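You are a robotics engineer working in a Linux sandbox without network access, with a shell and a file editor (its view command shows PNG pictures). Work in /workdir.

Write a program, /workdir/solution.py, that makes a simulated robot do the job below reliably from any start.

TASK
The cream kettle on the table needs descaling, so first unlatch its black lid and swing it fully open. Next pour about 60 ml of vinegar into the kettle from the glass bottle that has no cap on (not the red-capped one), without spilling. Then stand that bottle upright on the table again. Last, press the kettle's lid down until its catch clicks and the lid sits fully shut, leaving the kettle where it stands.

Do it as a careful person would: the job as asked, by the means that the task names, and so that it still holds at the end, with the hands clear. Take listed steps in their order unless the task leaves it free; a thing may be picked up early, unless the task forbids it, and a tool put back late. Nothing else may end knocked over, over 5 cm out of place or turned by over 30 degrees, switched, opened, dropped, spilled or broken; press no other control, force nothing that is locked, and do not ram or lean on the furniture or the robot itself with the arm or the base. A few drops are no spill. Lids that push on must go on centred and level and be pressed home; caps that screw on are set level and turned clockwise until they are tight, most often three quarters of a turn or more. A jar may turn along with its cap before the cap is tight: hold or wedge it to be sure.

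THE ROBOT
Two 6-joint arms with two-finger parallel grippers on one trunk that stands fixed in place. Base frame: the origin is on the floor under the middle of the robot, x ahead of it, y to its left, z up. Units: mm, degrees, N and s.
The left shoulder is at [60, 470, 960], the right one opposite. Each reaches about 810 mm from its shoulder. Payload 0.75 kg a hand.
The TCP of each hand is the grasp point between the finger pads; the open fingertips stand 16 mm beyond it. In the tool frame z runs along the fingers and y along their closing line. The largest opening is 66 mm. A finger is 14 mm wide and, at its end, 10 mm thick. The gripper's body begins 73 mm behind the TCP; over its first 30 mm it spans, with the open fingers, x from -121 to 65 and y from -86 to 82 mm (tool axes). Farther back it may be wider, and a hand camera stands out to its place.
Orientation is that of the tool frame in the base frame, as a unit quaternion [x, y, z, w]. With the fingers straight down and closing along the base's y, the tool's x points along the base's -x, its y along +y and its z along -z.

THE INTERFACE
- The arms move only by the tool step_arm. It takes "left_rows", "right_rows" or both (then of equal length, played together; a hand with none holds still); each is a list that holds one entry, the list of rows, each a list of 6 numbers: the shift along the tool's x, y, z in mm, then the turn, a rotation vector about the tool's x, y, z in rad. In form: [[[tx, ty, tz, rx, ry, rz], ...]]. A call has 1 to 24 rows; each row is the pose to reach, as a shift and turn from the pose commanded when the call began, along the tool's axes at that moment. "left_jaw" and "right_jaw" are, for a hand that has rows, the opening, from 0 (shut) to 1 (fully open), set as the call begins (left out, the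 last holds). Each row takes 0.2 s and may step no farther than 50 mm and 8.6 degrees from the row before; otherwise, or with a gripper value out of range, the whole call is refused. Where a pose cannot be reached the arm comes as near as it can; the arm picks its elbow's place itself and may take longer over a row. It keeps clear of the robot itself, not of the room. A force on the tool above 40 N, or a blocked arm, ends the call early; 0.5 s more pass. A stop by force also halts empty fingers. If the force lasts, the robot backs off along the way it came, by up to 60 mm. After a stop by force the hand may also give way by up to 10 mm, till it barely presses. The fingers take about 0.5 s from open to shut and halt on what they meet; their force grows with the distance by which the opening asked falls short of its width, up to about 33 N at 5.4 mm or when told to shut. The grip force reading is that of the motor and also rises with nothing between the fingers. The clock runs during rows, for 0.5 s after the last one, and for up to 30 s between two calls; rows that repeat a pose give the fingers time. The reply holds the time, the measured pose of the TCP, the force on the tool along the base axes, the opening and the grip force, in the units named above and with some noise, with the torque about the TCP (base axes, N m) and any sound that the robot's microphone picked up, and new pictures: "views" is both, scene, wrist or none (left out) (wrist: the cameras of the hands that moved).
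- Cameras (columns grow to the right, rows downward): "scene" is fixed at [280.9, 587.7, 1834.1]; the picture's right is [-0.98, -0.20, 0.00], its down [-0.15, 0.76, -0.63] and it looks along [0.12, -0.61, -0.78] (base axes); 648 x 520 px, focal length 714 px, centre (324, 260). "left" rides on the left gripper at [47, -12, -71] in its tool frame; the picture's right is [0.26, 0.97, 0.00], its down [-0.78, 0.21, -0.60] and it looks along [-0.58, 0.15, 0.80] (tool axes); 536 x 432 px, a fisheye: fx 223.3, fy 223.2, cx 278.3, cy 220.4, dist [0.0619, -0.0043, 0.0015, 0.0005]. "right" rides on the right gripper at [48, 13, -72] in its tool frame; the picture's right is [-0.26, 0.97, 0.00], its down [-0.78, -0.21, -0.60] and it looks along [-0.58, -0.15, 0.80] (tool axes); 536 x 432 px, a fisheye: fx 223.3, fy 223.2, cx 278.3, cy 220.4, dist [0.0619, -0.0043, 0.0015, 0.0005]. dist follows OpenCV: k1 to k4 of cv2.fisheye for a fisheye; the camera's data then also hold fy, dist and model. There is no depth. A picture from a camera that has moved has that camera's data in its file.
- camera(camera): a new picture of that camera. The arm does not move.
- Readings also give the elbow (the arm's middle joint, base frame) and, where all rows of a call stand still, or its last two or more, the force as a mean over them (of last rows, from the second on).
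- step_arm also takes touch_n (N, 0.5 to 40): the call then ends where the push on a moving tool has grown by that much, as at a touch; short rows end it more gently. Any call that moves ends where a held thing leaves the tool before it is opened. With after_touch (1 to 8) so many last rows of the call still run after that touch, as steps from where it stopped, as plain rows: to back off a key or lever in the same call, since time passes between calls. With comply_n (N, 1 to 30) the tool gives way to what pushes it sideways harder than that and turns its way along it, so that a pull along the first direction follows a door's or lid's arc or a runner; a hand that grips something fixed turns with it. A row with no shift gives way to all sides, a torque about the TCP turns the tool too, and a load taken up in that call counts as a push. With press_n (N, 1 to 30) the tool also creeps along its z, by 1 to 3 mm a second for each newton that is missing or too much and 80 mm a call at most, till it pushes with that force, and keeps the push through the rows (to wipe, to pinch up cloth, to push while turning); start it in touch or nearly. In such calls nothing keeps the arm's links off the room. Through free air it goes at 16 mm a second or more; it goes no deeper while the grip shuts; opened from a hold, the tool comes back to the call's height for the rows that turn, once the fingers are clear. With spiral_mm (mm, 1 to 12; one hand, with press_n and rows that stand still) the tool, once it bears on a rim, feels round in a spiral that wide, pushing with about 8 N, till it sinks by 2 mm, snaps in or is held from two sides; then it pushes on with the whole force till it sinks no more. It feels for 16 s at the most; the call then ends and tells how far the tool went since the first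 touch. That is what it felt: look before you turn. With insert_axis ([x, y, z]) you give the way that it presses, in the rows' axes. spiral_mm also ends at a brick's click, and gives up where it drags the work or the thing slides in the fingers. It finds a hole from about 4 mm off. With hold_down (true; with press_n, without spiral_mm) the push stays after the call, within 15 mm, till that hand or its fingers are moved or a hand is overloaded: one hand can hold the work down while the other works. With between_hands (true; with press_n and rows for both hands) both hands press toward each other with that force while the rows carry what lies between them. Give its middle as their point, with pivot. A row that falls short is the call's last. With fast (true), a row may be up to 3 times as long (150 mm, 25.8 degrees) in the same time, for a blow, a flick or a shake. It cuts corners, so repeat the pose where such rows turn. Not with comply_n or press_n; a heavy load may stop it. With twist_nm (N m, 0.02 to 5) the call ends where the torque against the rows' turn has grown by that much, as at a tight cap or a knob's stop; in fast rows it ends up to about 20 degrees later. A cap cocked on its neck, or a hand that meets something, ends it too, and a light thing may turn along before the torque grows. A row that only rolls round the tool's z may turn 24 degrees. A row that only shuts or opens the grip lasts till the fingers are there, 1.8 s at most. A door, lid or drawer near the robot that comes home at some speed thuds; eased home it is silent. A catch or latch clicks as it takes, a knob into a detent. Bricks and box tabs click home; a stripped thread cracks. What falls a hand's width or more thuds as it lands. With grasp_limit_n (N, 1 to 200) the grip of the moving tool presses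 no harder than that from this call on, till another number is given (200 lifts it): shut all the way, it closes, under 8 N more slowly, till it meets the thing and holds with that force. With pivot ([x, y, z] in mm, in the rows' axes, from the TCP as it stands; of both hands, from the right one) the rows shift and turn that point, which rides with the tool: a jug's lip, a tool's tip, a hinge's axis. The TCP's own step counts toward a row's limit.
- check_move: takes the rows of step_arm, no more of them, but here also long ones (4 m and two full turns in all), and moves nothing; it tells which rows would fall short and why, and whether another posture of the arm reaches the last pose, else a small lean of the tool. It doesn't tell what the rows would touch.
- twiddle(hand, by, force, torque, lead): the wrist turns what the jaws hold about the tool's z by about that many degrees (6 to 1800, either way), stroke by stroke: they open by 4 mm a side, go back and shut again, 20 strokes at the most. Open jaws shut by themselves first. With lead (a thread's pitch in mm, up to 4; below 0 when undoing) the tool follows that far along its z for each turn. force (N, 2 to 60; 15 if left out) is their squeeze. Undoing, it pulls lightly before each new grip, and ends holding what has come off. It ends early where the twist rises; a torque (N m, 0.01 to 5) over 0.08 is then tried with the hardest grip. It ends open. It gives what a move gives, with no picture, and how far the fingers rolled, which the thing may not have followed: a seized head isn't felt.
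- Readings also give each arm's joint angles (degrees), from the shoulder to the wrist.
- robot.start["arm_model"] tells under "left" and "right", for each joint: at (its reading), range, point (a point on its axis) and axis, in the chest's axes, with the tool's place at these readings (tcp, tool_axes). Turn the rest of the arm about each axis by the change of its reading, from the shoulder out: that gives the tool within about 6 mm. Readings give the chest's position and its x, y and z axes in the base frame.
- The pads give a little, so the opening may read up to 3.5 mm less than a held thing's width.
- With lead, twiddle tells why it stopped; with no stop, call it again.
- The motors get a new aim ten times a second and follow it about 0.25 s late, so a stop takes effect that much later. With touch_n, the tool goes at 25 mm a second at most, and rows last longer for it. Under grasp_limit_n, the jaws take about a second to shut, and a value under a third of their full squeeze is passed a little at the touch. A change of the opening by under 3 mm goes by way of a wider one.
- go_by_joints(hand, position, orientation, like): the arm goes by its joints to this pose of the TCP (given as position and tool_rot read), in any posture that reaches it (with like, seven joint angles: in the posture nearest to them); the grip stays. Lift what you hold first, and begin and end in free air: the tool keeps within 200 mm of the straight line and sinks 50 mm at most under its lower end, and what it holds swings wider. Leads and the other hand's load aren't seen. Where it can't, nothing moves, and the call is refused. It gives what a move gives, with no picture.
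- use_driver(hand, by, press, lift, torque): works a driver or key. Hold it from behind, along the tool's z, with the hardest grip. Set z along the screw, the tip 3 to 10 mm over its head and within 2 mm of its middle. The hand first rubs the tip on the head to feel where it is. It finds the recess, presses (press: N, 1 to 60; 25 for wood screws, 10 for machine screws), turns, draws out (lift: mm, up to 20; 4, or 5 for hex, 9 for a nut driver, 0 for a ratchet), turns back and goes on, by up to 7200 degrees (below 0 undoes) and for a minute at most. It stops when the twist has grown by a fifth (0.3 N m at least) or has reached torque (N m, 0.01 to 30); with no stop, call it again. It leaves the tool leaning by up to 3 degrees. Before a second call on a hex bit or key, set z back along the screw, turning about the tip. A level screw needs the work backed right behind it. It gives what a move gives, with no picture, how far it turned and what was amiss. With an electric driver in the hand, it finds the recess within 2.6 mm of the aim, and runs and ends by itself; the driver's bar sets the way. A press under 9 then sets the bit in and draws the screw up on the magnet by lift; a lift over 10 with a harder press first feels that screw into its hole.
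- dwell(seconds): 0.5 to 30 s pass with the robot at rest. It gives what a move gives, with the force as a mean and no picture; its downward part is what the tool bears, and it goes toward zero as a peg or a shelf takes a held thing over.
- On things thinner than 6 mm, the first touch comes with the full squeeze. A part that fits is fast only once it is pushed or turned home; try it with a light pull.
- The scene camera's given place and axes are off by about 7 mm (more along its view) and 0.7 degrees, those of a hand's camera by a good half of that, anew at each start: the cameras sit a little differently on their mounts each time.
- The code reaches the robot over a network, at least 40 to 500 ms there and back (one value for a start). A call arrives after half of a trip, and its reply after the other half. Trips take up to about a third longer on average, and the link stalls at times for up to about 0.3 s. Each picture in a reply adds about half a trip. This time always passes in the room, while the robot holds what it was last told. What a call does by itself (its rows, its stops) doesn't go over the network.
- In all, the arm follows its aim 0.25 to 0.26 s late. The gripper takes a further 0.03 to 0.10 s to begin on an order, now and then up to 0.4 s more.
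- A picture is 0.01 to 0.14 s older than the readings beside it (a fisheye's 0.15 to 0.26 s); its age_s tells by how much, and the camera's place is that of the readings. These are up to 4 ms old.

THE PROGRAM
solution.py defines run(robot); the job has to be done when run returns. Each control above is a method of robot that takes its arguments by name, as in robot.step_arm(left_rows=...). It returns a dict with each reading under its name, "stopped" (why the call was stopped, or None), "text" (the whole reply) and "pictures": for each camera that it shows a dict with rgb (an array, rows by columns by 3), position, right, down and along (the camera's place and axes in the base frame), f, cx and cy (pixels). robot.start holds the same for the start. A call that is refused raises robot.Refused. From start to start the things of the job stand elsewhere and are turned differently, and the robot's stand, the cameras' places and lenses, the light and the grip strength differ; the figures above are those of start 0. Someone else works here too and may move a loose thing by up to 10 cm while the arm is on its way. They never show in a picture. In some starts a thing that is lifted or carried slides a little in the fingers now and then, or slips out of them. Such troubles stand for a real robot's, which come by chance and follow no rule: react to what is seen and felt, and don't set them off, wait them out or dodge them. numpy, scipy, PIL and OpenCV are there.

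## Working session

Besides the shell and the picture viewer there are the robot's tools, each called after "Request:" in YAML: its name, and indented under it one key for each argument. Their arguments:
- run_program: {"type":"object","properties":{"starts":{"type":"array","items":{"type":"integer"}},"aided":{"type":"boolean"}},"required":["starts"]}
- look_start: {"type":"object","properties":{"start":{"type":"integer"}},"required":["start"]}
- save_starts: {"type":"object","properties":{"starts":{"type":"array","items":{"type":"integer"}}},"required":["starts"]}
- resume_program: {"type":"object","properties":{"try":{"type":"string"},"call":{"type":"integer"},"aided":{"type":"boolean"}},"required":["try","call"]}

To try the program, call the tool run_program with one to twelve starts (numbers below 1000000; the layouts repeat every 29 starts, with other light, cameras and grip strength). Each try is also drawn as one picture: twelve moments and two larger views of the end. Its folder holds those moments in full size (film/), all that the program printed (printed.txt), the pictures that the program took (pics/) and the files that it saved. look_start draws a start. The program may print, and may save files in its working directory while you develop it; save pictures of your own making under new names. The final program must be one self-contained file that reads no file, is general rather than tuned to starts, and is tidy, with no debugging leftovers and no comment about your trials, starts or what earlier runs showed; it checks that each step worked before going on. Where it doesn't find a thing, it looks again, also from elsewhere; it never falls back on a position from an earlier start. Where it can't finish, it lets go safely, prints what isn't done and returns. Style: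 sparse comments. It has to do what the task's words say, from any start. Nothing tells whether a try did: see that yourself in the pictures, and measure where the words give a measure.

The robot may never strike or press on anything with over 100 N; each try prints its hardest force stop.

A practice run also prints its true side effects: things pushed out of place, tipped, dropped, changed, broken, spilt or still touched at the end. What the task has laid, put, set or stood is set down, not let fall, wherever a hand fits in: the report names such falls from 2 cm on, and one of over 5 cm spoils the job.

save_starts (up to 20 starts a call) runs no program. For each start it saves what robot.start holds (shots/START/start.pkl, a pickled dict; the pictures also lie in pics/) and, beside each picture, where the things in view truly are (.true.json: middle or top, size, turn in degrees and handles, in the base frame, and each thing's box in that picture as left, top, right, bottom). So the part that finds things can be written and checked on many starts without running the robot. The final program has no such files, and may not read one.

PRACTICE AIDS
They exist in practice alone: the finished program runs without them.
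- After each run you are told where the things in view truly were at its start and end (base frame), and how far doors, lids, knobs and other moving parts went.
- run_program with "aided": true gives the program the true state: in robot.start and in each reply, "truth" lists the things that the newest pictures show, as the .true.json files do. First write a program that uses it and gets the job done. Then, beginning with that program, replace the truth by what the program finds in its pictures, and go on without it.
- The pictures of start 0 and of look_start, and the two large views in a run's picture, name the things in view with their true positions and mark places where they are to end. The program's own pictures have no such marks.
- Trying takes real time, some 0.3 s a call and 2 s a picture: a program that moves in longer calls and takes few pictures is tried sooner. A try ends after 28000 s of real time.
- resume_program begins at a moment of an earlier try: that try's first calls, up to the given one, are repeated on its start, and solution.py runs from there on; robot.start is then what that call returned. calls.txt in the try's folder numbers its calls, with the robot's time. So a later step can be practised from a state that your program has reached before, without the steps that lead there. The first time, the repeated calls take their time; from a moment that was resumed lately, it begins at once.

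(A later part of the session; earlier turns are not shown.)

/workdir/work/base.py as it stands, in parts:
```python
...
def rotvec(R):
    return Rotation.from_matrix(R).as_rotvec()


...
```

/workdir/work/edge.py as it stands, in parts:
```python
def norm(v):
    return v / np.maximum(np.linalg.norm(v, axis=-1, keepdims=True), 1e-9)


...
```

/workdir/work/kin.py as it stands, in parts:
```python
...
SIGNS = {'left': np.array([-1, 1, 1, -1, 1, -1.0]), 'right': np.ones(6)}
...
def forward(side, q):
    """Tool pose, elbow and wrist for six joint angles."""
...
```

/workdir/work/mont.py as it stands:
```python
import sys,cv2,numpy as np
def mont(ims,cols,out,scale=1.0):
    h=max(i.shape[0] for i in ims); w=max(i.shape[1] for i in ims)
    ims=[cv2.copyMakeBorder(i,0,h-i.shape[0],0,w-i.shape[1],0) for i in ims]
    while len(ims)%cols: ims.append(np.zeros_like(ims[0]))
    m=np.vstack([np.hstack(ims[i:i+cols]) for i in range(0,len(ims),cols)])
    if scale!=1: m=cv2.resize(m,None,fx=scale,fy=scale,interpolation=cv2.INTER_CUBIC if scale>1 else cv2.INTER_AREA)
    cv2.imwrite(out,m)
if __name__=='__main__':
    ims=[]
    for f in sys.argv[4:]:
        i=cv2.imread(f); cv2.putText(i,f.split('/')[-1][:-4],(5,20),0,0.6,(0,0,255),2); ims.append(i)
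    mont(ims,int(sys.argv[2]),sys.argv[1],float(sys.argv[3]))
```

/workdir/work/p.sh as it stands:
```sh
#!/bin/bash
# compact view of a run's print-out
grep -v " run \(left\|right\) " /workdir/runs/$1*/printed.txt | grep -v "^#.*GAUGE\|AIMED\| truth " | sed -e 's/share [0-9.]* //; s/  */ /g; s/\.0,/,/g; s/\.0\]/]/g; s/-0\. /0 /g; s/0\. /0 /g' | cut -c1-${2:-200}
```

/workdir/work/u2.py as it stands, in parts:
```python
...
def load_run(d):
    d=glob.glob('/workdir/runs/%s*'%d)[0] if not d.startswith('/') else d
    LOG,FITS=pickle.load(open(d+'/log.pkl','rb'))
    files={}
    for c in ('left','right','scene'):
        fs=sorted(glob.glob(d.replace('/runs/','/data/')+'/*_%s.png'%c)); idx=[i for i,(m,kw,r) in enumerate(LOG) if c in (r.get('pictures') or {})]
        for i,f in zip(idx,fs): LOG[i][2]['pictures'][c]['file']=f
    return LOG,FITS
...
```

```bash
cd /workdir; for r in 012_start1/ 012_start10; do echo == $r; grep -v "^left_\|^right_" runs/$r/printed.txt | sed -e 's/share [0-9.]* //; s/  */ /g; s/\.0,/,/g; s/\.0\]/]/g; s/-0\. /0 /g; s/0\. /0 /g' | awk '/STEP pour/{p=1} p' | cut -c1-175 | head -75; done
```

```text
== 012_start1/
#60 124s STEP pour
#61 131s run right 13 at [ 399.3 -142.6 1063.9] err [-2.6 2. -2.2] [ 0.35 0.09 0.02 -0.58 0.06 0.3 ] trim [ 0 -0.8 0 0.6 -0.4 0.2] F [ 0.3 2.2 -13.3] open 57.5
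#62 135s run left 13 at [ 380.7 -56.5 1174.6] err [2.1 0.9 1.7] [ 0.06 0.48 -1.3 0.61 0.64 -0.07] trim [ 0.1 0.4 0.4 -0.2 -0.4 0.2] F [-7.7 9. -4.1] open 47.7
#63 135s FIT load Bottle merit 0.50 support 36 x [-0.2 0 0.5 0 0.2 0 0 0 0 0 ] setting 82.0 lid 81.9 [372, 133, 918] -109.0 0 [410, -147, 1063] 2
#63 135s slid 0.5114803221981059 0.21088108795443675
#64 135s GAUGE [[0.8526317066497993, -0.5225038627546139, 0.0029809766808081926, 397.14559780901607], [0.5224700967264501, 0.8526214229751884, 0.007855387350672384, -148.65003
#64 135s FIT gauge Bottle merit 0.55 support 63 x [-10.8 5.6 15.8 -0.7 0.5 0 0 0 0 -1.4] setting 80.6 lid 81.9 [372, 133, 918] -109.0 0 [410, -147, 1063] 2
#65 142s run left 16 at [ 311.3 -47.9 1110.6] err [-0.4 0.8 -6.7] [-0.04 0.13 0.82 0.8 -0.32 -0.52] trim [ 0.1 0.3 0 -0.6 -0.2 0.5] F [ 6.1 -18.2 2.6] open 47.7
#66 142s FIT extra Bottle merit 0.54 support 61 x [-8.1 5.2 5.6 3. -0.1 0 0 0 0 -3.4] setting 78.6 lid 81.9 [372, 133, 918] -109.0 0 [410, -148, 1065] 2
#66 142s pour plan 31.862179886158735 (270, -105, 320) 3.796589308241308
#69 158s run left 27 at [ 359.2 386.3 1221.3] err [-1.9 1.9 3.3] [ 0.6 -0.35 0.19 -0.79 0.34 0.72] trim [-0.2 0.5 -0.1 -0.2 -0.4 0.1] F [10.3 -0.1 4.6] open 47.7
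#70 158s FIT sight Kettle merit 0.48 support 67 x [ -2.5 2.7 -3.1 3.6 2.7 2.3 6. -12.5 -3.3 0 ] setting 82.0 lid 81.9 [372, 133, 918] -109.0 0 [410, -148, 1068] 2
#71 166s run right 20 at [ 233.1 207.7 1160.2] err [-1.4 -2.4 -0.9] [ 0.13 -0.69 1.32 -1.38 -0.18 1.67] trim [0 -0.5 -0.7 1.3 -0.3 -0.6] F [ -1.1 -24.3 -7.2] open 57.5
#72 166s FIT aim Kettle merit 0.51 support 68 x [-0.6 1. -0.8 0.1 0.2 0 0 0 0 0 ] setting 82.0 lid 81.9 [372, 133, 918] -109.0 0 [242, 201, 1159] 1
#72 166s FIT aim Bottle merit 0.69 support 54 x [-16.1 11.7 8.2 0.9 0 0 0 0 0 0 ] setting -1.0 lid 81.9 [372, 133, 918] -109.0 0 [242, 201, 1159] 1
#72 166s AIM tilt 0.7990739375060812 true (1, 184, 0.7, [242, 201, 1159])
#73 169s run right 2 at [ 222.5 212.4 1167.3] err [-1.3 -0.1 -2.1] [ 0.03 -0.2 0.6 0.03 -0.34 0.69] trim [-0.1 -0.4 -1. 1.3 -0.2 -0.9] F [ -0.2 -25.1 -7. ] open 57.5
#74 171s run right 6 at [ 236. 211.3 1157.4] err [-2.5 2.9 -2.1] [ 0.28 0.7 -0.96 0.23 0.53 -0.68] trim [-0.2 -0.7 -0.5 1.2 -0.4 -0.6] F [ 2. 19.2 -1.9] open 57.5
#75 173s run right 5 at [ 249. 207.5 1144.3] err [-1.2 2.3 -7. ] [ 0.11 0.56 0.05 0.37 -0.09 -0.8 ] trim [-0.3 -1. -0.6 1. -0.4 -0.2] F [ 9.1 35.3 4.7] open 57.5
#76 173s FIT aim Kettle merit 0.52 support 70 x [-0.8 1. -0.9 0.1 0.2 0.1 0 0 0 0 ] setting 82.0 lid 81.9 [372, 133, 918] -109.0 0 [256, 201, 1138] 54
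#76 173s FIT aim Bottle merit 0.58 support 44 x [-0.5 1.5 10.4 1.6 -1.5 0 0 0 0 0 ] setting -1.0 lid 81.9 [372, 133, 918] -109.0 0 [256, 201, 1138] 54
#76 173s AIM tilt 55.11762659041518 true (54, 166, 54.5, [256, 201, 1138])
#77 177s run right 6 at [ 265.1 203.5 1154.6] err [-0.3 0.5 1.3] [ 0.1 0.06 -0.22 -0.59 -0.09 0.14] trim [-0.3 -1.1 -0.4 1.3 -0.3 -0.3] F [10.1 30.7 3.5] open 57.5
#78 179s run right 3 at [ 266.1 202.8 1154.4] err [ 0.8 -0.2 1.2] [-0.1 -0.03 -0.06 0.4 -0.06 -0.76] trim [-0.3 -1. -0.4 1.1 -0.3 0.1] F [ 8.6 20.1 -1.3] open 57.5
#79 179s FIT aim Kettle merit 0.51 support 68 x [-0.2 1. -0.9 0.1 0.2 0 0 0 0 0 ] setting 82.0 lid 81.9 [372, 133, 918] -109.0 0 [271, 197, 1146] 76
#79 179s FIT aim Bottle merit 0.59 support 48 x [-1.3 -3.1 4. 1.4 -1.3 0 0 0 0 0 ] setting -1.0 lid 81.9 [372, 133, 918] -109.0 0 [271, 197, 1146] 76
#79 179s AIM tilt 77.08076479362859 true (76, 113, 76.5, [271, 197, 1146])
#80 182s run right 1 at [ 271.4 200 1150 ] err [ 2.7 0.4 -3.3] [-0.24 0.33 -0.07 0.46 0 -0.18] trim [-0.1 -1.2 -0.4 0.9 -0.3 0.2] F [14.3 30.2 2. ] open 57.5
#81 185s run right 13 at [ 267.5 199.2 1153. ] err [-1.1 -0.5 -0.2] [ 0.16 -0.17 0.13 -1.31 0.14 1.17] trim [-0.2 -1.1 -0.4 1.5 -0.4 -0.4] F [ 6.4 12.3 -5.7] open 57.5
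#82 185s POURING 83.5 true (82, 94, 82.5, [272, 194, 1145]) read tilt 83.31171463186719
#85 193s run right 5 at [ 269.3 198. 1158.4] err [ 0.5 -1.6 5. ] [-0.21 -0.4 0.03 1.44 0.01 -1.22] trim [-0.1 -0.9 -0.5 0.8 -0.4 0.2] F [-1.7 -4.7 -9. ] open 57.5
#86 197s run right 15 at [ 235.8 208.9 1179.5] err [ 0.1 -1.4 3.6] [-0.1 -0.41 -0.01 0.96 -0.07 -0.15] trim [-0.1 -0.7 -0.5 0.3 -0.3 0.3] F [ -1.3 -26.2 -7.6] open 57.5
#87 199s STOPPED stopped in row 4 (right hand): the force on the tool passed its limit at 40 N (the readings are from after the stop); the commanded pose is now the measured o
Trouble: the right arm stopped short: stopped in row 4 (right hand): the force on the tool passed its limit at 40 N (the readings are from after the stop); the commanded pose 
#89 205s run left 22 at [ 266.2 233.1 1230.2] err [-3.7 3.2 7.3] [ 0.07 -1.22 -0.13 -0.37 -0.21 0.32] trim [-0.2 1.1 0 0 -0.3 0 ] F [-8.8 13.1 -6.6] open 47.2
#89 205s STEP locate
#90 205s FIT locate Kettle merit 0.48 support 103 x [-0.2 0.9 0.8 0.1 0.1 -0.2 0.1 -0.2 0 0 ] setting 82.0 lid 81.9 [372, 133, 918] -109.0 0 [266, 201, 1164] 23
#90 205s STEP pour
#91 221s run left 22 at [ 366.5 386.6 1212.4] err [ 5.4 2.2 -5.6] [ 0.09 1.4 -0.08 -0.17 0.21 0.19] trim [-0.3 0.4 0 0.1 -0.4 -0.1] F [14.5 4.2 5.3] open 47.7
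#92 221s FIT sight Kettle merit 0.49 support 68 x [ -3.2 1.4 -2.9 1.1 3. 3. 2.3 -11.9 -0.3 0 ] setting 82.0 lid 81.9 [372, 133, 918] -109.0 0 [264, 202, 1163] 25
#93 225s run right 4 at [ 234.2 207.7 1179.1] err [-0.3 -2.4 18. ] [ 0.11 -0.58 -1.44 0.12 0.59 0.86] trim [-0.1 -0.4 0.3 0.3 -0.6 -0.1] F [ 2.8 30.1 -2.4] open 57.4
#94 226s run right 2 at [ 234.5 206.7 1194.1] err [-1.2 -3.6 18.2] [ 0.17 -0.63 -1.7 1.31 0.88 -0.76] trim [-0.2 -0.1 1. -0.4 -1.1 0.2] F [ -1.5 -25.6 -8.2] open 57.4
#95 228s run right 6 at [ 247.6 206. 1164. ] err [-2.7 0.4 -2.3] [ 0.39 -0.07 0.62 -1.84 -0.09 2. ] trim [-0.4 -0.1 0.7 0.3 -1. -0.5] F [ 2.3 22.8 -3.8] open 57.4
#96 230s run right 5 at [ 263.4 200.5 1158.8] err [ 1.3 -1.3 0.5] [-0.1 -0.4 0.91 -0.88 -0.98 1.15] trim [-0.3 0.1 0.3 0.8 -0.5 -1.1] F [ 7. 33.8 3.7] open 57.4
#97 232s run right 6 at [ 270.4 198.7 1155.2] err [ 1.5 -0.9 1.7] [-0.05 -0.14 0.01 -0.89 -0.1 0.82] trim [-0.3 0.2 0.2 1.2 -0.5 -1.5] F [11.7 32.1 3. ] open 57.4
#98 233s run right 3 at [ 269.1 198.9 1155. ] err [ 0.4 -0.7 1.7] [-0.04 -0.21 0.19 0.11 -0.24 -0.21] trim [-0.3 0.3 0.2 1.2 -0.4 -1.4] F [10.8 27.9 1.8] open 57.4
#99 237s run right 13 at [ 269.4 198.8 1156.9] err [ 0.8 -0.9 3.7] [ 0.07 -0.23 -0.15 -1.72 -0.16 1.2 ] trim [-0.3 0.4 0.2 1.9 -0.3 -2. ] F [ 7. 15.4 2.7] open 57.4
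#100 237s POURING 83.5 true (77, 103, 77.5, [272, 193, 1148]) read tilt 82.92098912503398
#103 245s run right 5 at [ 270.1 197.9 1155.7] err [ 1.3 -1.7 2.3] [-0.21 -0.31 0.15 0.63 0.11 -0.49] trim [-0.2 0.6 0.2 1.6 -0.3 -1.7] F [ -8.4 -20.4 -12.4] open 57.4
#104 248s run right 15 at [ 235.4 209.7 1179.3] err [-0.3 -0.6 3.4] [ 0.04 0.11 -1.24 2.57 0.9 -2.36] trim [-0.3 0.5 0.8 0.9 -0.8 -1. ] F [ -1.4 -26.8 -9.3] open 57.4
#105 250s STOPPED stopped in row 4 (right hand): the force on the tool passed its limit at 40 N (the readings are from after the stop); the commanded pose is now the measured 
Trouble: the right arm stopped short: stopped in row 4 (right hand): the force on the tool passed its limit at 40 N (the readings are from after the stop); the commanded pose 
#106 255s run left 22 at [ 275.7 234.4 1221.4] err [ 5.8 4.5 -1.5] [ 1.05 -0.28 0.7 0.5 -0.64 0.06] trim [-0.8 0.5 -0.3 -0.2 -0.1 -0.2] F [ -6.6 14.2 -18.2] open 47.2
#106 255s STEP locate
#107 255s FIT locate Kettle merit 0.49 support 105 x [-0.2 0.1 -1.1 0.2 0.2 -0.4 0.1 -0.2 0 0 ] setting 82.0 lid 81.9 [372, 133, 918] -109.0 0 [258, 199, 1175] 37
#107 255s STEP pour
#108 271s run left 21 at [ 364.9 384.5 1214.5] err [ 3.8 0.1 -3.5] [-0.3 1.3 -0.4 -0.29 0.47 0.21] trim [-0.6 -0.1 -0.1 0 -0.3 -0.3] F [15.9 5.2 5.8] open 47.8
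#109 271s FIT sight Kettle merit 0.48 support 65 x [ -3. 1.4 -3. 1.1 3.2 3. 2. -12.2 -0.3 0 ] setting 82.0 lid 81.9 [372, 133, 918] -109.0 0 [263, 200, 1170] 34
#110 274s run right 4 at [ 234.5 212.5 1149.7] err [ 0 2.4 -11.4] [ 0.05 0.72 0.36 -0.32 -0.01 0.19] trim [-0.3 0.1 0.6 1. -0.8 -1.1] F [ 2.4 30.5 -2.5] open 57.0
#111 276s run right 3 at [ 234.3 209.6 1179.9] err [-1.4 -0.7 4. ] [ 0.05 -0.23 -0.48 1.53 0.2 -1.53] trim [-0.3 0.3 0.8 0.3 -0.9 -0.3] F [ -0.6 -27.2 -7.6] open 57.0
#112 278s run right 6 at [ 249.5 207.6 1159.9] err [-0.8 2. -6.4] [ 0.11 0.45 0.22 -0.43 -0.19 0.52] trim [-0.4 0 0.7 0.5 -0.8 -0.6] F [ 3.2 33. 1.7] open 57.0
#113 280s run right 5 at [ 262.7 202. 1155.3] err [ 0.6 0.2 -3. ] [-0.04 0.03 0.52 -0.31 -0.55 0.08] trim [-0.3 0 0.5 0.6 -0.5 -0.6] F [ 1.7 14.2 -6.7] open 57.0
#114 282s run right 6 at [ 270.4 199.2 1153. ] err [ 1.5 -0.4 -0.5] [-0.08 -0.01 0.16 -0.37 -0.26 0.11] trim [-0.3 0 0.4 0.8 -0.4 -0.7] F [ 9.5 32.4 3.5] open 57.0
#115 283s run right 3 at [ 269.7 199. 1153.1] err [ 1. -0.6 -0.2] [ 0.02 -0.1 0.19 -1.15 -0.16 0.91] trim [-0.3 0.1 0.3 1.4 -0.3 -1.1] F [12.3 29.3 2.8] open 57.0
#116 287s run right 13 at [ 269. 199. 1156.8] err [ 0.4 -0.7 3.6] [-0.04 -0.19 -0.16 -0.16 -0.03 0.3 ] trim [-0.3 0.2 0.4 1.5 -0.3 -1.3] F [ 6.1 16.9 -0.5] open 57.0
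#117 287s POURING 83.5 true (75, 103, 75.5, [270, 193, 1149]) read tilt 83.62654694582702
#120 295s run right 5 at [ 270.4 197.4 1157.9] err [ 1.6 -2.2 4.5] [-0.28 -0.44 0.11 1.03 0.07 -0.84] trim [-0.2 0.4 0.3 1. -0.3 -0.9] F [ -3.2 -10.3 -9.5] open 57.0
#121 298s run right 15 at [ 235.1 209.2 1181.3] err [-0.6 -1.1 5.4] [ 0.09 -0.12 -0.82 1.25 0.6 -0.9 ] trim [-0.2 0.4 0.7 0.3 -0.6 -0.4] F [-0.8 -8. -2.2] open 57.0
#122 300s STOPPED stopped in row 4 (right hand): the force on the tool passed its limit at 40 N (the readings are from after the stop); the commanded pose is now the measured 
Trouble: the right arm stopped short: stopped in row 4 (right hand): the force on the tool passed its limit at 40 N (the readings are from after the stop); the commanded pose 
#124 307s run left 21 at [ 269.8 232.3 1222.3] err [-0.1 2.4 -0.6] [ 0.76 -0.93 1.32 -0.93 -0.92 0.72] trim [-1. 0.3 -0.8 0.4 0.1 -0.6] F [0.6 0.6 6.6] open 47.8
== 012_start10
#56 123s STEP pour
#57 132s run right 17 at [ 397.6 -145.8 1120.9] err [-3.4 -0.4 2.9] [ 0.29 -0.92 0.11 -1.13 -0.61 0.64] trim [ 0.1 -0.3 -0.3 0.8 -0.1 -0.1] F [-11.8 -4.4 -4.9] open 56.7
#58 138s run left 20 at [ 398.5 -28.6 1184.6] err [-2.3 2.2 1.5] [-0.21 -0.85 0.85 0.77 -0.43 0.06] trim [ 0.1 0.4 -0.4 -0.4 0.2 0 ] F [-12. 14. -7.5] open 66.1
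#59 138s FIT load Bottle merit 0.40 support 29 x [ 0.3 -0.6 3.5 -0.2 3.4 0.8 0 0 0 0 ] setting 82.0 lid 82.0 [379, 2, 918] -56.0 0 [398, -152, 1133] 6
#59 138s slid 3.3323931904769735 3.528057162398664
#60 138s GAUGE [[0.29695629207899815, -0.954016022381192, -0.040870400471026844, 398.77012207210805], [0.9534581679274335, 0.2985828608333325, -0.04202139013700467, -149.84304
#60 138s FIT gauge Bottle merit 0.50 support 56 x [-13.3 -3.8 -8.1 4. -3. 0 0 0 0 -0.8] setting 81.2 lid 82.0 [379, 2, 918] -56.0 0 [398, -152, 1133] 6
#62 150s run left 19 at [ 311.6 -68.3 1192.6] err [ 1.1 -0.2 -6.7] [ 0 -0.01 1.11 0.38 0.46 -0.13] trim [ 0.1 0.4 -1. -0.6 0 0 ] F [ -5.1 16.8 -10.9] open 66.1
#63 150s FIT extra Bottle merit 0.42 support 48 x [ 7.6 15.1 -18. 2.6 0.3 0 0 0 0 5.4] setting 87.4 lid 82.0 [379, 2, 918] -56.0 0 [399, -152, 1133] 6
#63 150s pour plan 19.77703457727017 (180, -90, 280) 4.665331570243833
#65 163s run left 28 at [ 430.5 283.1 1171.5] err [ 1.6 -2.6 5.3] [-0.27 -0.04 -1.03 -0.38 -0.45 -0.21] trim [ 0.2 0.5 -0.5 -0.4 0.2 0.1] F [19.6 -1.4 2.4] open 66.1
#66 163s FIT sight Kettle merit 0.54 support 81 x [-15.2 -0.2 3.7 -1. -1.6 -1.3 -2.8 2.8 1.4 0 ] setting 82.0 lid 82.0 [379, 2, 918] -56.0 0 [399, -152, 1133] 6
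#67 170s run right 23 at [ 282.3 165.7 1116.7] err [-3.9 -1.3 -5.4] [ 0.35 -0.46 1.33 0.29 -0.28 0.34] trim [-0.1 -0.1 -0.9 0.7 0.1 -0.3] F [ -1.5 -25.6 -8.6] open 56.7
#68 170s FIT aim Kettle merit 0.54 support 78 x [-1.2 -0.2 -0.6 -0.1 0.2 0 0 0 0 0 ] setting 82.0 lid 82.0 [379, 2, 918] -56.0 0 [279, 163, 1124] 4
#68 170s FIT aim Bottle merit 0.53 support 41 x [ -8.1 -15.9 5.3 3.9 -1. 0 0 0 0 0 ] setting -1.0 lid 82.0 [379, 2, 918] -56.0 0 [279, 163, 1124] 4
#68 170s AIM tilt 4.607299529071076 true (4, 189, 4.5, [279, 163, 1124])
#69 174s STOPPED stopped in row 3 (right hand): the force on the tool passed its limit at 40 N (the readings are from after the stop); the commanded pose is now the measured o
Trouble: the right arm stopped short: stopped in row 3 (right hand): the force on the tool passed its limit at 40 N (the readings are from after the stop); the commanded pose 
#70 179s run left 14 at [ 307. 468. 1154.4] err [ 6.4 -1.8 -3.8] [ 0.05 1.37 -0.41 -0.61 -0.27 -0.48] trim [ 0.2 -0.2 -0.3 -0.1 0.3 0.4] F [11.2 -1.7 8.5] open 66.1
#70 179s STEP locate
#71 179s FIT locate Kettle merit 0.66 support 122 x [ 1. 3.8 12.1 -0.3 -0.5 1. 0.8 0.1 0.1 0 ] setting 82.0 lid 82.0 [379, 2, 918] -56.0 0 [275, 158, 1110] 3
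#71 179s STEP pour
#72 195s run left 14 at [ 429.4 285.2 1166.7] err [ 0.5 -0.5 0.5] [-0.13 0.14 -0.58 0.26 0.07 -0.01] trim [ 0.3 -0.3 0 -0.2 0.3 0.4] F [-17.6 -1.6 -5.4] open 66.1
#73 195s FIT sight Kettle merit 0.52 support 76 x [-15.7 -0.1 1.7 0.7 -1.6 -1.6 -4.4 -3.5 -0.4 0 ] setting 82.0 lid 82.0 [379, 2, 918] -56.0 0 [276, 159, 1109] 3
#74 199s run right 5 at [ 286.4 165.9 1134.3] err [ 0.2 -1.1 12.2] [-0.09 -0.42 -1.4 0.93 -0.09 -0.62] trim [-0.1 0.1 -0.2 0.2 0.1 0 ] F [ -3.6 -30.7 -11.6] open 56.7
#75 200s STOPPED stopped in row 3 (right hand): the force on the tool passed its limit at 40 N (the readings are from after the stop); the commanded pose is now the measured o
Trouble: the right arm stopped short: stopped in row 3 (right hand): the force on the tool passed its limit at 40 N (the readings are from after the stop); the commanded pose 
#76 205s run left 14 at [ 300.5 468.2 1158.1] err [-0.1 -1.6 -0.1] [-0.28 -0.1 0.1 -0.12 -0.12 -0.78] trim [ 0.4 -0.3 0 -0.1 0.4 0.8] F [12. 1. 7.1] open 66.1
#76 205s STEP locate
#77 205s FIT locate Kettle merit 0.66 support 121 x [ 1. 4.1 13.5 -0.3 -0.5 1. 0.9 0.1 0.1 0 ] setting 82.0 lid 82.0 [379, 2, 918] -56.0 0 [281, 159, 1123] 2
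#77 205s STEP pour
#78 221s run left 14 at [ 427.6 285.5 1169.2] err [-1.3 -0.2 3. ] [-0.1 -0.37 -0.49 0.4 0.05 0.24] trim [ 0.5 -0.1 0.2 -0.3 0.3 0.7] F [-16.3 -0.7 -5.9] open 66.1
#79 221s FIT sight Kettle merit 0.51 support 74 x [-16. 0 1.8 0.6 -1.6 -1.6 -4.8 -3.5 -0.3 0 ] setting 82.0 lid 82.0 [379, 2, 918] -56.0 0 [282, 159, 1122] 2
#80 225s run right 4 at [ 287.6 165.7 1128.1] err [ 1.4 -1.3 6. ] [-0.14 -0.23 -0.63 0.36 -0.14 0 ] trim [0 0.2 0.1 0 0.2 0 ] F [ -1.6 -29.4 -10.4] open 56.7
#81 227s STOPPED stopped in row 3 (right hand): the force on the tool passed its limit at 40 N (the readings are from after the stop); the commanded pose is now the measured o
Trouble: the right arm stopped short: stopped in row 3 (right hand): the force on the tool passed its limit at 40 N (the readings are from after the stop); the commanded pose 
#82 232s run left 14 at [ 300 468.7 1158.6] err [-0.6 -1.1 0.4] [-0.36 -0.16 0.05 0.12 -0.01 0.02] trim [ 0.6 0 0.2 -0.4 0.4 0.6] F [10.7 1.5 6.1] open 66.1
```

```bash
cd /workdir; for r in 012_start2 012_start3; do echo == $r; work/p.sh $r 160 | awk '/STEP take_bottle/{p=1} /STEP shut_lid/{p=0} p' ; done
```

```text
== 012_start2
#40 81s STEP take_bottle
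#42 84s FIT sight Bottle merit 0.62 support 70 x [ 1.4 1.5 3. 1. -1.1 -1.5 4.1 -10.3 0 0 ] setting 82.0 lid 82.0 [373, 152, 918] 56.0 0 [271, -98, 911] 0
#44 90s FIT track Bottle merit 0.52 support 42 x [-1.1 4.2 0.5 -0.8 -0.6 -0.6 0 0 0 0 ] setting 82.0 lid 82.0 [373, 152, 918] 56.0 0 [271, -98, 911] 0
#47 93s FIT track Bottle merit 0.57 support 46 x [ 0.1 0.2 0.1 0 -0.2 0.1 0 0 0 0 ] setting 82.0 lid 82.0 [373, 152, 918] 56.0 0 [271, -98, 911] 0
#49 95s FIT track Bottle merit 0.49 support 37 x [-0.5 -0.5 0.8 0.1 -0.1 -0.3 0 0 0 0 ] setting 82.0 lid 82.0 [373, 152, 918] 56.0 0 [271, -98, 911] 0
#52 99s FIT track Bottle merit 0.47 support 35 x [0 0 0.4 -0.1 0.1 0.4 0 0 0 0 ] setting 82.0 lid 82.0 [373, 152, 918] 56.0 0 [271, -98, 911] 0
#54 101s FIT track Bottle merit 0.44 support 32 x [ 0.4 -0.4 -0.6 -0.1 -0.3 0.3 0 0 0 0 ] setting 82.0 lid 82.0 [373, 152, 918] 56.0 0 [271, -98, 912] 0
#55 105s STEP pour
#58 115s FIT load Bottle merit 0.43 support 31 x [-1.5 -0.3 0.8 0 0.1 -0.2 0 0 0 0 ] setting 82.0 lid 82.0 [373, 152, 918] 56.0 0 [395, -145, 1072] 2
#58 115s slid 1.7085870043964582 0.20896299429987417
#59 115s FIT gauge Bottle merit 0.54 support 61 x [ 4.5 -0.6 -7.1 1.3 -0.4 0 0 0 0 -1.5] setting 80.5 lid 82.0 [373, 152, 918] 56.0 0 [395, -145, 1072] 2
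#61 120s FIT extra Bottle merit 0.51 support 57 x [ 2.7 0.1 -3.6 2.1 -1.4 0 0 0 0 -0.3] setting 81.7 lid 82.0 [373, 152, 918] 56.0 0 [395, -145, 1073] 2
#61 120s pour plan 9.632776659409734 (220, 105, 250) 2.5602662951667083
#63 130s FIT sight Kettle merit 0.46 support 70 x [ 2.1 9. 5.4 -2.8 0 4.1 7.5 6.4 0.7 0 ] setting 82.0 lid 82.0 [373, 152, 918] 56.0 0 [395, -145, 1076] 2
#65 136s FIT aim Kettle merit 0.46 support 68 x [0.1 0 0.4 0 0.1 0.1 0 0 0 0 ] setting 82.0 lid 82.0 [373, 152, 918] 56.0 0 [365, -24, 1097] 1
#65 136s FIT aim Bottle merit 0.58 support 47 x [ 0.3 -2.8 5.2 -2. 0.2 0 0 0 0 0 ] setting -1.0 lid 82.0 [373, 152, 918] 56.0 0 [365, -24, 1097] 1
#65 136s AIM tilt 1.128314479445989 true (1, 184, 0.7, [365, -24, 1097])
#69 143s FIT aim Kettle merit 0.46 support 69 x [0 0.3 0.5 0 0.1 0.1 0 0 0 0 ] setting 82.0 lid 82.0 [373, 152, 918] 56.0 0 [371, 13, 1084] 56
#69 143s FIT aim Bottle merit 0.73 support 62 x [ 2.3 1. -0.6 -0.6 0.9 0 0 0 0 0 ] setting -1.0 lid 82.0 [373, 152, 918] 56.0 0 [371, 13, 1084] 56
#69 143s AIM tilt 55.251396730977916 true (56, 153, 56.5, [371, 13, 1084])
#72 149s FIT aim Kettle merit 0.46 support 67 x [-0.3 -0.1 1.2 -0.1 0.1 0 0 0 0 0 ] setting 82.0 lid 82.0 [373, 152, 918] 56.0 0 [371, 19, 1078] 78
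#72 149s FIT aim Bottle merit 0.69 support 58 x [-0.3 0.3 -1.6 -0.9 -0.6 0 0 0 0 0 ] setting -1.0 lid 82.0 [373, 152, 918] 56.0 0 [371, 19, 1078] 78
#72 149s AIM tilt 75.7962904353219 true (78, 98, 78.5, [371, 19, 1078])
#75 155s POURING 83.5 true (86, 73, 86.5, [370, 18, 1078]) read tilt 83.70717055975986
#82 176s FIT load Bottle merit 0.43 support 31 x [-2.6 -0.5 0.6 -0.1 0.3 0 0 0 0 0 ] setting 80.5 lid 81.9 [373, 152, 918] 56.0 0 [399, -147, 1069] 3
#82 176s slid 2.757782642526959 0.3015362193553796
#83 176s FIT gauge Bottle merit 0.54 support 61 x [ 7.5 -4.7 -4.7 4.3 -0.2 0 0 0 0 -6. ] setting 66.5 lid 81.9 [373, 152, 918] 56.0 0 [399, -147, 1069] 3
#85 181s FIT extra Bottle merit 0.55 support 61 x [ 8.4 -3. -3. 4.5 -0.2 0 0 0 0 1. ] setting 65.5 lid 81.9 [373, 152, 918] 56.0 0 [398, -147, 1069] 2
#85 181s POURS [(83.5, np.float64(32.041699980522885))]
#85 181s STEP pour
#87 187s FIT sight Kettle merit 0.47 support 71 x [ 0.4 9.1 4.1 -2.8 -0.6 3.8 2.6 2.1 0.7 0 ] setting 82.0 lid 81.9 [373, 152, 918] 56.0 0 [398, -147, 1070] 2
#95 206s POURING 85.0 true (87, 70, 87.5, [370, 17, 1078]) read tilt 85.01094776387045
#102 226s FIT load Bottle merit 0.44 support 32 x [ 1.5 -0.7 0.2 -0.1 -0.6 0.2 0 0 0 0 ] setting 66.5 lid 81.9 [373, 152, 918] 56.0 0 [399, -146, 1070] 3
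#102 226s slid 1.6728985322667296 0.6589326527988172
#103 226s FIT gauge Bottle merit 0.60 support 67 x [ 5.7 -0.5 -2.7 1.5 -0.9 0 0 0 0 -0.9] setting 57.6 lid 81.9 [373, 152, 918] 56.0 0 [399, -146, 1069] 3
#105 231s FIT extra Bottle merit 0.56 support 63 x [ 4.3 0.5 0.4 1.8 -2.3 0 0 0 0 -0.9] setting 57.6 lid 81.9 [373, 152, 918] 56.0 0 [399, -147, 1069] 2
#105 231s POURS [(83.5, np.float64(32.041699980522885)), (85, np.float64(52.4103001902371))]
#105 231s STEP pour
#107 237s FIT sight Kettle merit 0.47 support 72 x [ 0.4 9.1 4. -2.8 -0.6 3.9 2.7 1.9 0.7 0 ] setting 82.0 lid 81.9 [373, 152, 918] 56.0 0 [399, -147, 1069] 2
#115 256s POURING 86.3 true (88, 67, 88.5, [370, 18, 1078]) read tilt 86.13875648118022
#122 277s FIT load Bottle merit 0.46 support 34 x [ 1.6 -0.6 0 -0.1 -0.7 0.1 0 0 0 0 ] setting 57.6 lid 81.9 [373, 152, 918] 56.0 0 [399, -146, 1067] 3
#122 277s slid 1.7397006442973113 0.7268197615667064
#123 277s FIT gauge Bottle merit 0.58 support 65 x [ 6.3 0.4 -3.2 1.1 -1.2 0 0 0 0 2. ] setting 51.6 lid 81.9 [373, 152, 918] 56.0 0 [399, -147, 1067] 3
#125 282s FIT extra Bottle merit 0.56 support 63 x [ 7.5 -3.1 -3. 3.9 -0.3 0 0 0 0 1.8] setting 51.4 lid 81.9 [373, 152, 918] 56.0 0 [399, -147, 1067] 3
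#125 282s POURS [(83.5, np.float64(32.041699980522885)), (85, np.float64(52.4103001902371)), (86.3, np.float64(66.0796315001873))]
#125 282s STEP stand_bottle
#128 291s FIT load Bottle merit 0.43 support 32 x [-2. -0.1 -0.2 0 0.7 0 0 0 0 0 ] setting 51.6 lid 81.9 [373, 152, 918] 56.0 0 [274, -100, 976] 1
#128 291s slid 2.0387948513633596 0.73655316532919
#134 299s set down [-1.7 0.6 0.6]
#139 306s FIT track Bottle merit 0.57 support 46 x [ 0.3 0.9 -1.2 -0.1 -0.3 -0.9 0 0 0 0 ] setting 51.6 lid 81.9 [373, 152, 918] 56.0 0 [269, -97, 911] 0
== 012_start3
#39 82s STEP take_bottle
#42 88s FIT sight Bottle merit 0.58 support 66 x [ -7.5 2.2 -2.3 1. -2. -0.8 16.3 -18.9 0 0 ] setting 82.0 lid 82.0 [389, 182, 918] 119.0 0 [476, -323, 911] 0
#45 96s FIT track Bottle merit 0.41 support 35 x [ -4.6 -10.6 -7.3 2.8 -1. -1.3 0 0 0 0 ] setting 82.0 lid 82.0 [389, 182, 918] 119.0 0 [476, -323, 911] 0
#47 98s FIT track Bottle merit 0.43 support 33 x [ 0 1. -0.5 -0.1 1. 0 0 0 0 0 ] setting 82.0 lid 82.0 [389, 182, 918] 119.0 0 [476, -323, 911] 0
#49 100s FIT track Bottle merit 0.42 support 32 x [-0.1 0.1 -0.5 0 0.1 0.1 0 0 0 0 ] setting 82.0 lid 82.0 [389, 182, 918] 119.0 0 [476, -323, 911] 0
#55 106s FIT track Bottle merit 0.42 support 31 x [-2.5 0 2. 0 -0.1 0 0 0 0 0 ] setting 82.0 lid 82.0 [389, 182, 918] 119.0 0 [476, -323, 911] 0
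#57 109s FIT track Bottle merit 0.40 support 29 x [-1.3 -0.3 0.2 0 0.3 0.3 0 0 0 0 ] setting 82.0 lid 82.0 [389, 182, 918] 119.0 0 [476, -323, 912] 0
#58 112s STEP pour
#61 121s FIT load Bottle merit 0.38 support 27 x [-1.2 -0.1 0.1 0 0.2 -0.3 0 0 0 0 ] setting 82.0 lid 82.0 [389, 182, 918] 119.0 0 [391, -147, 1081] 0
#61 121s slid 1.1779529666835438 0.34293194621981693
#62 121s FIT gauge Bottle merit 0.53 support 60 x [ 3.8 -8.5 -6.1 0.6 2.7 0 0 0 0 5.9] setting 79.9 lid 82.0 [389, 182, 918] 119.0 0 [391, -147, 1082] 0
#64 128s FIT extra Bottle merit 0.53 support 61 x [ 2.2 -8.8 -11. 3.4 1.2 0 0 0 0 -2.3] setting 63.7 lid 82.0 [389, 182, 918] 119.0 0 [391, -146, 1084] 1
#64 128s pour plan 8.869954778597906 (90, -105, 240) 9.140993884132174
#66 135s FIT sight Kettle merit 0.51 support 73 x [-1.1 -4.4 -1.6 0.7 -1. -1.3 -4.1 -0.3 -0.8 0 ] setting 82.0 lid 82.0 [389, 182, 918] 119.0 0 [391, -146, 1086
#69 145s FIT aim Kettle merit 0.52 support 75 x [ 0.4 0 -0.1 0.1 0.1 -0.2 0 0 0 0 ] setting 82.0 lid 82.0 [389, 182, 918] 119.0 0 [278, 80, 1091] 2
#69 145s FIT aim Bottle merit 0.69 support 56 x [-3.1 -0.2 -6.9 -0.1 -2. 0 0 0 0 0 ] setting -1.0 lid 82.0 [389, 182, 918] 119.0 0 [278, 80, 1091] 2
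#69 145s AIM tilt 2.7898301165402 true (2, 186, 2.2, [278, 80, 1091])
#73 152s FIT aim Kettle merit 0.53 support 75 x [ 0.5 0.3 -0.2 0.1 0.1 -0.1 0 0 0 0 ] setting 82.0 lid 82.0 [389, 182, 918] 119.0 0 [298, 101, 1068] 53
#73 152s FIT aim Bottle merit 0.68 support 55 x [-3.7 0.3 -2.4 0.7 2.3 0 0 0 0 0 ] setting -1.0 lid 82.0 [389, 182, 918] 119.0 0 [298, 101, 1068] 53
#73 152s AIM tilt 52.987257249530394 true (53, 157, 53.5, [298, 101, 1068])
#76 157s FIT aim Kettle merit 0.53 support 76 x [ 0.5 0.4 -0.1 0.1 0.1 -0.1 0 0 0 0 ] setting 82.0 lid 82.0 [389, 182, 918] 119.0 0 [305, 100, 1061] 77
#76 157s FIT aim Bottle merit 0.37 support 29 x [-0.8 2.3 0.5 0.2 0.1 0 0 0 0 0 ] setting -1.0 lid 82.0 [389, 182, 918] 119.0 0 [305, 100, 1061] 77
#76 157s AIM tilt 76.56036356629912 true (77, 99, 77.5, [305, 100, 1061])
#79 164s POURING 83.5 true (84, 77, 84.5, [304, 102, 1061]) read tilt 83.6854297177068
#84 179s STOPPED None clock: 179.9
left_position: [325.7, 331, 1206.2]
left_tool_rot: [-0.061, 0.819, -0.571, 0.013]
left_wrist_force: [2.4, -0.2, -0.2]
left_ft_torque: [0.05, 0, 0]
left_opening: 47.8
left_finger_force: 0.1
left_joint angles: [-10.8, -20.2, 0, 107.6, 69.8, 95.9, 3.5]
left_elbow: [15.9, 461.4, 126
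Trouble: the right arm stopped short: out of reach
#85 183s STEP locate
#86 183s FIT locate Kettle merit 0.61 support 101 x [ 1.1 -7.1 -20 0.3 -0.4 0.8 1. 0 0 0 ] setting 82.0 lid 81.9 [389, 182, 918] 119.0 0 [510, -189, 1274] 15
#86 183s STEP pour
#88 197s FIT sight Kettle merit 0.54 support 78 x [-2. -3.4 -3.6 0.7 -1.4 -1.4 -5.9 -7.5 -0.6 0 ] setting 82.0 lid 81.9 [389, 182, 918] 119.0 0 [509, -190, 1276
#96 214s POURING 83.5 true (84, 78, 84.5, [304, 101, 1062]) read tilt 83.24118233232875
#104 238s FIT load Bottle merit 0.37 support 27 x [-2. 0 0.1 0.1 0 -0.5 0 0 0 0 ] setting 79.9 lid 81.9 [389, 182, 918] 119.0 0 [397, -151, 1082] 2
#104 238s slid 2.0253509316844416 0.5012711480296199
#105 238s FIT gauge Bottle merit 0.58 support 66 x [ 4. -8.6 -3.6 1. 1.6 0 0 0 0 3.8] setting 75.7 lid 81.9 [389, 182, 918] 119.0 0 [397, -151, 1082] 2
#107 245s FIT extra Bottle merit 0.49 support 56 x [ 4.7 -7.4 -4.7 2.5 1.3 0 0 0 0 -1.3] setting 62.5 lid 81.9 [389, 182, 918] 119.0 0 [397, -151, 1083] 2
#107 245s POURS [(83.5, np.float64(9.541210533508304))]
#107 245s STEP pour
#109 251s FIT sight Kettle merit 0.52 support 74 x [-2.1 -3.6 -3.7 0.8 -1.3 -1.6 -6.2 -7.6 -0.6 0 ] setting 82.0 lid 81.9 [389, 182, 918] 119.0 0 [396, -152, 10
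#118 272s POURING 85.0 true (86, 72, 86.5, [305, 102, 1062]) read tilt 85.05712764855251
#126 296s FIT load Bottle merit 0.39 support 27 x [-1.1 -0.1 0 0.1 -0.3 -0.4 0 0 0 0 ] setting 75.7 lid 81.9 [389, 182, 918] 119.0 0 [396, -151, 1082] 2
#126 296s slid 1.1095393301887468 0.5495660224820336
#127 296s FIT gauge Bottle merit 0.57 support 65 x [ 4.3 -9. -3.4 0.9 1.4 0 0 0 0 -8.6] setting 67.1 lid 81.9 [389, 182, 918] 119.0 0 [396, -151, 1082] 2
#129 302s FIT extra Bottle merit 0.50 support 56 x [ 4.5 -7.7 -4.4 1.9 1.1 0 0 0 0 2.2] setting 61.9 lid 81.9 [389, 182, 918] 119.0 0 [395, -152, 1082] 2
#129 302s POURS [(83.5, np.float64(9.541210533508304)), (85, np.float64(29.34275454403386))]
#129 302s STEP pour
#131 309s FIT sight Kettle merit 0.52 support 75 x [-2.1 -3.7 -3.7 0.8 -1.3 -1.6 -6.3 -7.6 -0.5 0 ] setting 82.0 lid 81.9 [389, 182, 918] 119.0 0 [395, -152, 10
#140 330s POURING 86.3 true (87, 69, 87.5, [304, 102, 1062]) read tilt 86.16130392317416
#148 354s FIT load Bottle merit 0.39 support 28 x [-1.9 0 -0.1 0.1 -0.2 -0.4 0 0 0 0 ] setting 67.1 lid 81.9 [389, 182, 918] 119.0 0 [398, -151, 1081] 2
#148 354s slid 1.8765664158455928 0.4729693722250557
#149 354s FIT gauge Bottle merit 0.61 support 69 x [ 3.3 -10.1 -2.7 1.9 -0.3 0 0 0 0 1.4] setting 60.4 lid 81.9 [389, 182, 918] 119.0 0 [398, -151, 1081] 2
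#151 361s FIT extra Bottle merit 0.51 support 57 x [ 4.7 -8.3 -4.9 1.9 1. 0 0 0 0 2.1] setting 61.2 lid 81.9 [389, 182, 918] 119.0 0 [398, -152, 1082] 2
#151 361s POURS [(83.5, np.float64(9.541210533508304)), (85, np.float64(29.34275454403386)), (86.3, np.float64(44.523092721770276))]
#151 361s STEP stand_bottle
#154 372s FIT load Bottle merit 0.41 support 29 x [-0.7 0.1 -0.4 0 0 0 0 0 0 0 ] setting 60.4 lid 81.9 [389, 182, 918] 119.0 0 [476, -324, 973] 2
#154 372s slid 0.8102405268779427 0.044707174263166255
#161 381s set down [3.6 0.4 1. ]
#166 388s FIT track Bottle merit 0.44 support 33 x [ 0 -1.7 -2.1 0.3 -0.1 0.2 0 0 0 0 ] setting 60.4 lid 81.9 [389, 182, 918] 119.0 0 [482, -321, 911] 0
```

View /workdir/runs/012_start1/film.png

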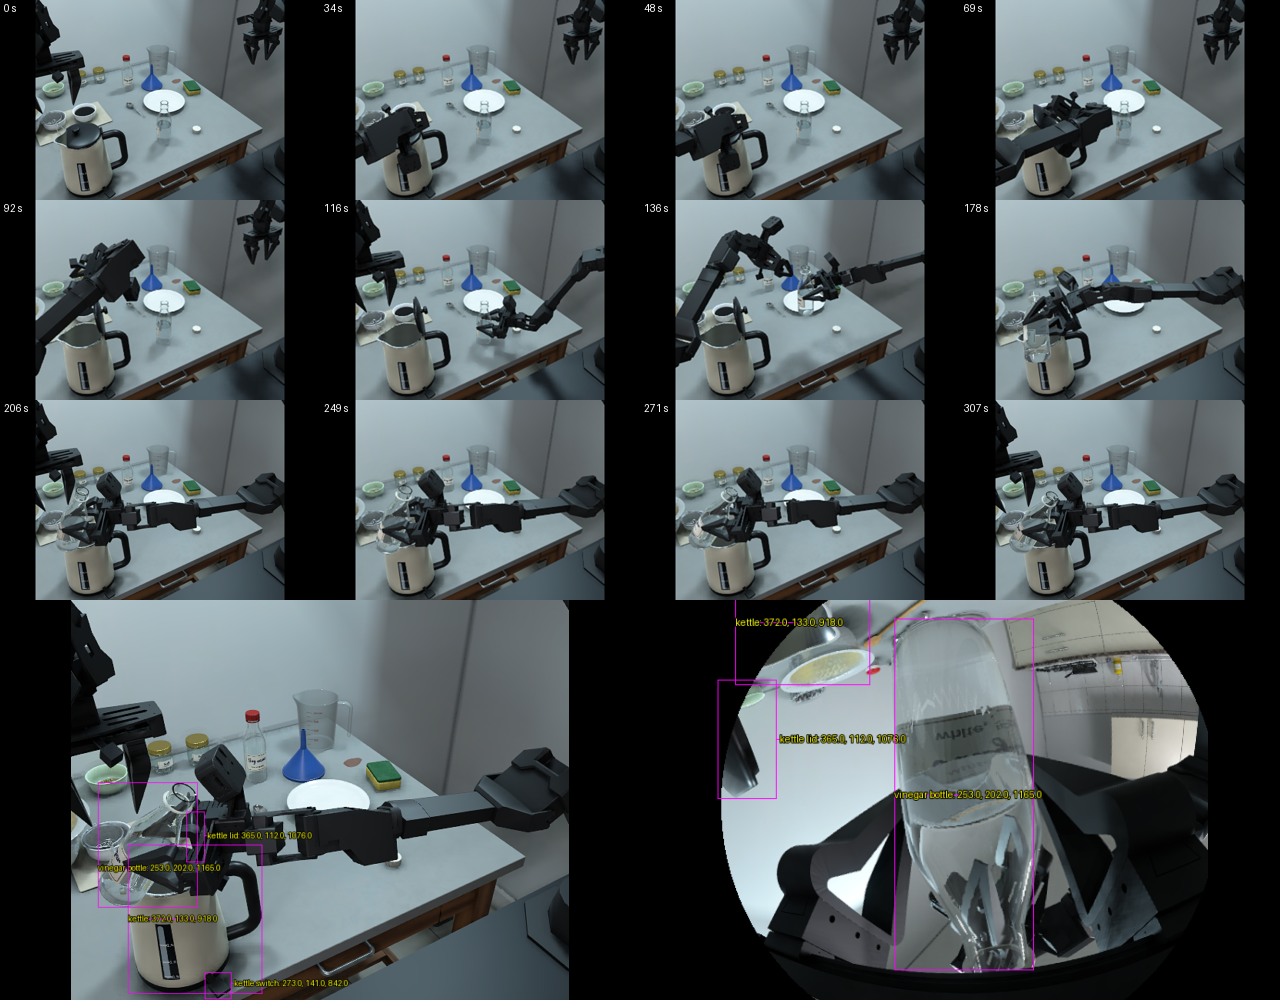

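```bash
cd /workdir/work; cat > t4.py <<'E'
from u2 import *
def jac(side,q):
    T0=forward(side,q)[0]; J=np.zeros((6,6))
    for i in range(6):
        d=np.zeros(6); d[i]=1e-3; T=forward(side,q+d)[0]
        J[:3,i]=(T[:3,3]-T0[:3,3])/1000/np.radians(1e-3); J[3:,i]=rotvec(T[:3,:3]@T0[:3,:3].T)/np.radians(1e-3)
    return J
if __name__=='__main__':
  for run in ['011_start0','011_start9','012_start1/','012_start2','012_start3','012_start10']:
    LOG,FITS=load_run(run)
    for side in ('left','right'):
        taus=[];Fs=[];qs=[]
        for m,kw,r in LOG:
            if m=='step_arm' and side+'_rows' in kw:
                q=np.delete(r[side+'_joint angles'],2)*SIGNS[side]; w=np.r_[r[side+'_wrist_force'],r[side+'_ft_torque']]
                taus.append(jac(side,q).T@w); Fs.append(np.linalg.norm(w[:3])); qs.append(q)
        if not taus: continue
        taus=np.array(taus); k=np.argsort(Fs)[-1:]
        print(run,side,len(taus),'p90',np.percentile(np.abs(taus),90,axis=0).round(2),'max',np.abs(taus).max(0).round(2))
        for i in k: print('     F',round(Fs[i]),qs[i].round(),taus[i].round(2))
    for i,(m,kw,r) in enumerate(LOG):
        if r.get('stopped') or 'out of reach' in r['text']:
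            side='right' if 'right_rows' in kw else 'left'
            print('  STOP',i,np.delete(LOG[i-1][2].get(side+'_joint angles',np.zeros(7)),2),np.delete(r[side+'_joint angles'],2),r[side+'_wrist_force'],[l for l in r['text'].split('\n') if ':' not in l[:22] or 'reach' in l][:3])
E
python3 t4.py
```

```text
011_start0 left 24 p90 [1.55 4.08 6.91 0.41 5.98 0.12] max [2.19 4.33 7.52 0.68 6.64 0.16]
     F 35 [-54.  36.  35. -16.  66.  22.] [-0.93  4.33  7.5   0.29  6.43  0.01]
011_start0 right 119 p90 [4.75 5.14 4.54 1.1  4.45 0.16] max [7.34 7.92 6.74 1.79 5.76 0.25]
     F 39 [  64.   52.   36.  -60.   47. -114.] [-7.34 -1.41  3.14 -0.07  5.76  0.16]
011_start9 left 99 p90 [2.66 2.87 6.   1.03 4.52 0.12] max [3.69 4.91 6.81 1.37 5.47 0.19]
     F 30 [-51.  27.  49.  -2. 101. -82.] [-0.18 -1.69 -6.28 -0.08 -5.18 -0.05]
011_start9 right 100 p90 [4.93 4.47 3.76 1.71 4.41 0.09] max [6.01 7.88 5.98 2.12 5.47 0.14]
     F 29 [ 44.  38.  58.  75.  93. -18.] [-5.26  5.1  -1.44  0.13 -5.47  0.  ]Traceback (most recent call last):
  File "/workdir/work/t4.py", line 10, in <module>
    LOG,FITS=load_run(run)
             ~~~~~~~~^^^^^
  File "/workdir/work/u2.py", line 35, in load_run
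    LOG,FITS=pickle.load(open(d+'/log.pkl','rb'))
                         ~~~~^^^^^^^^^^^^^^^^^^^
FileNotFoundError: [Errno 2] No such file or directory: '/workdir/runs/012_start1/film/log.pkl'
```

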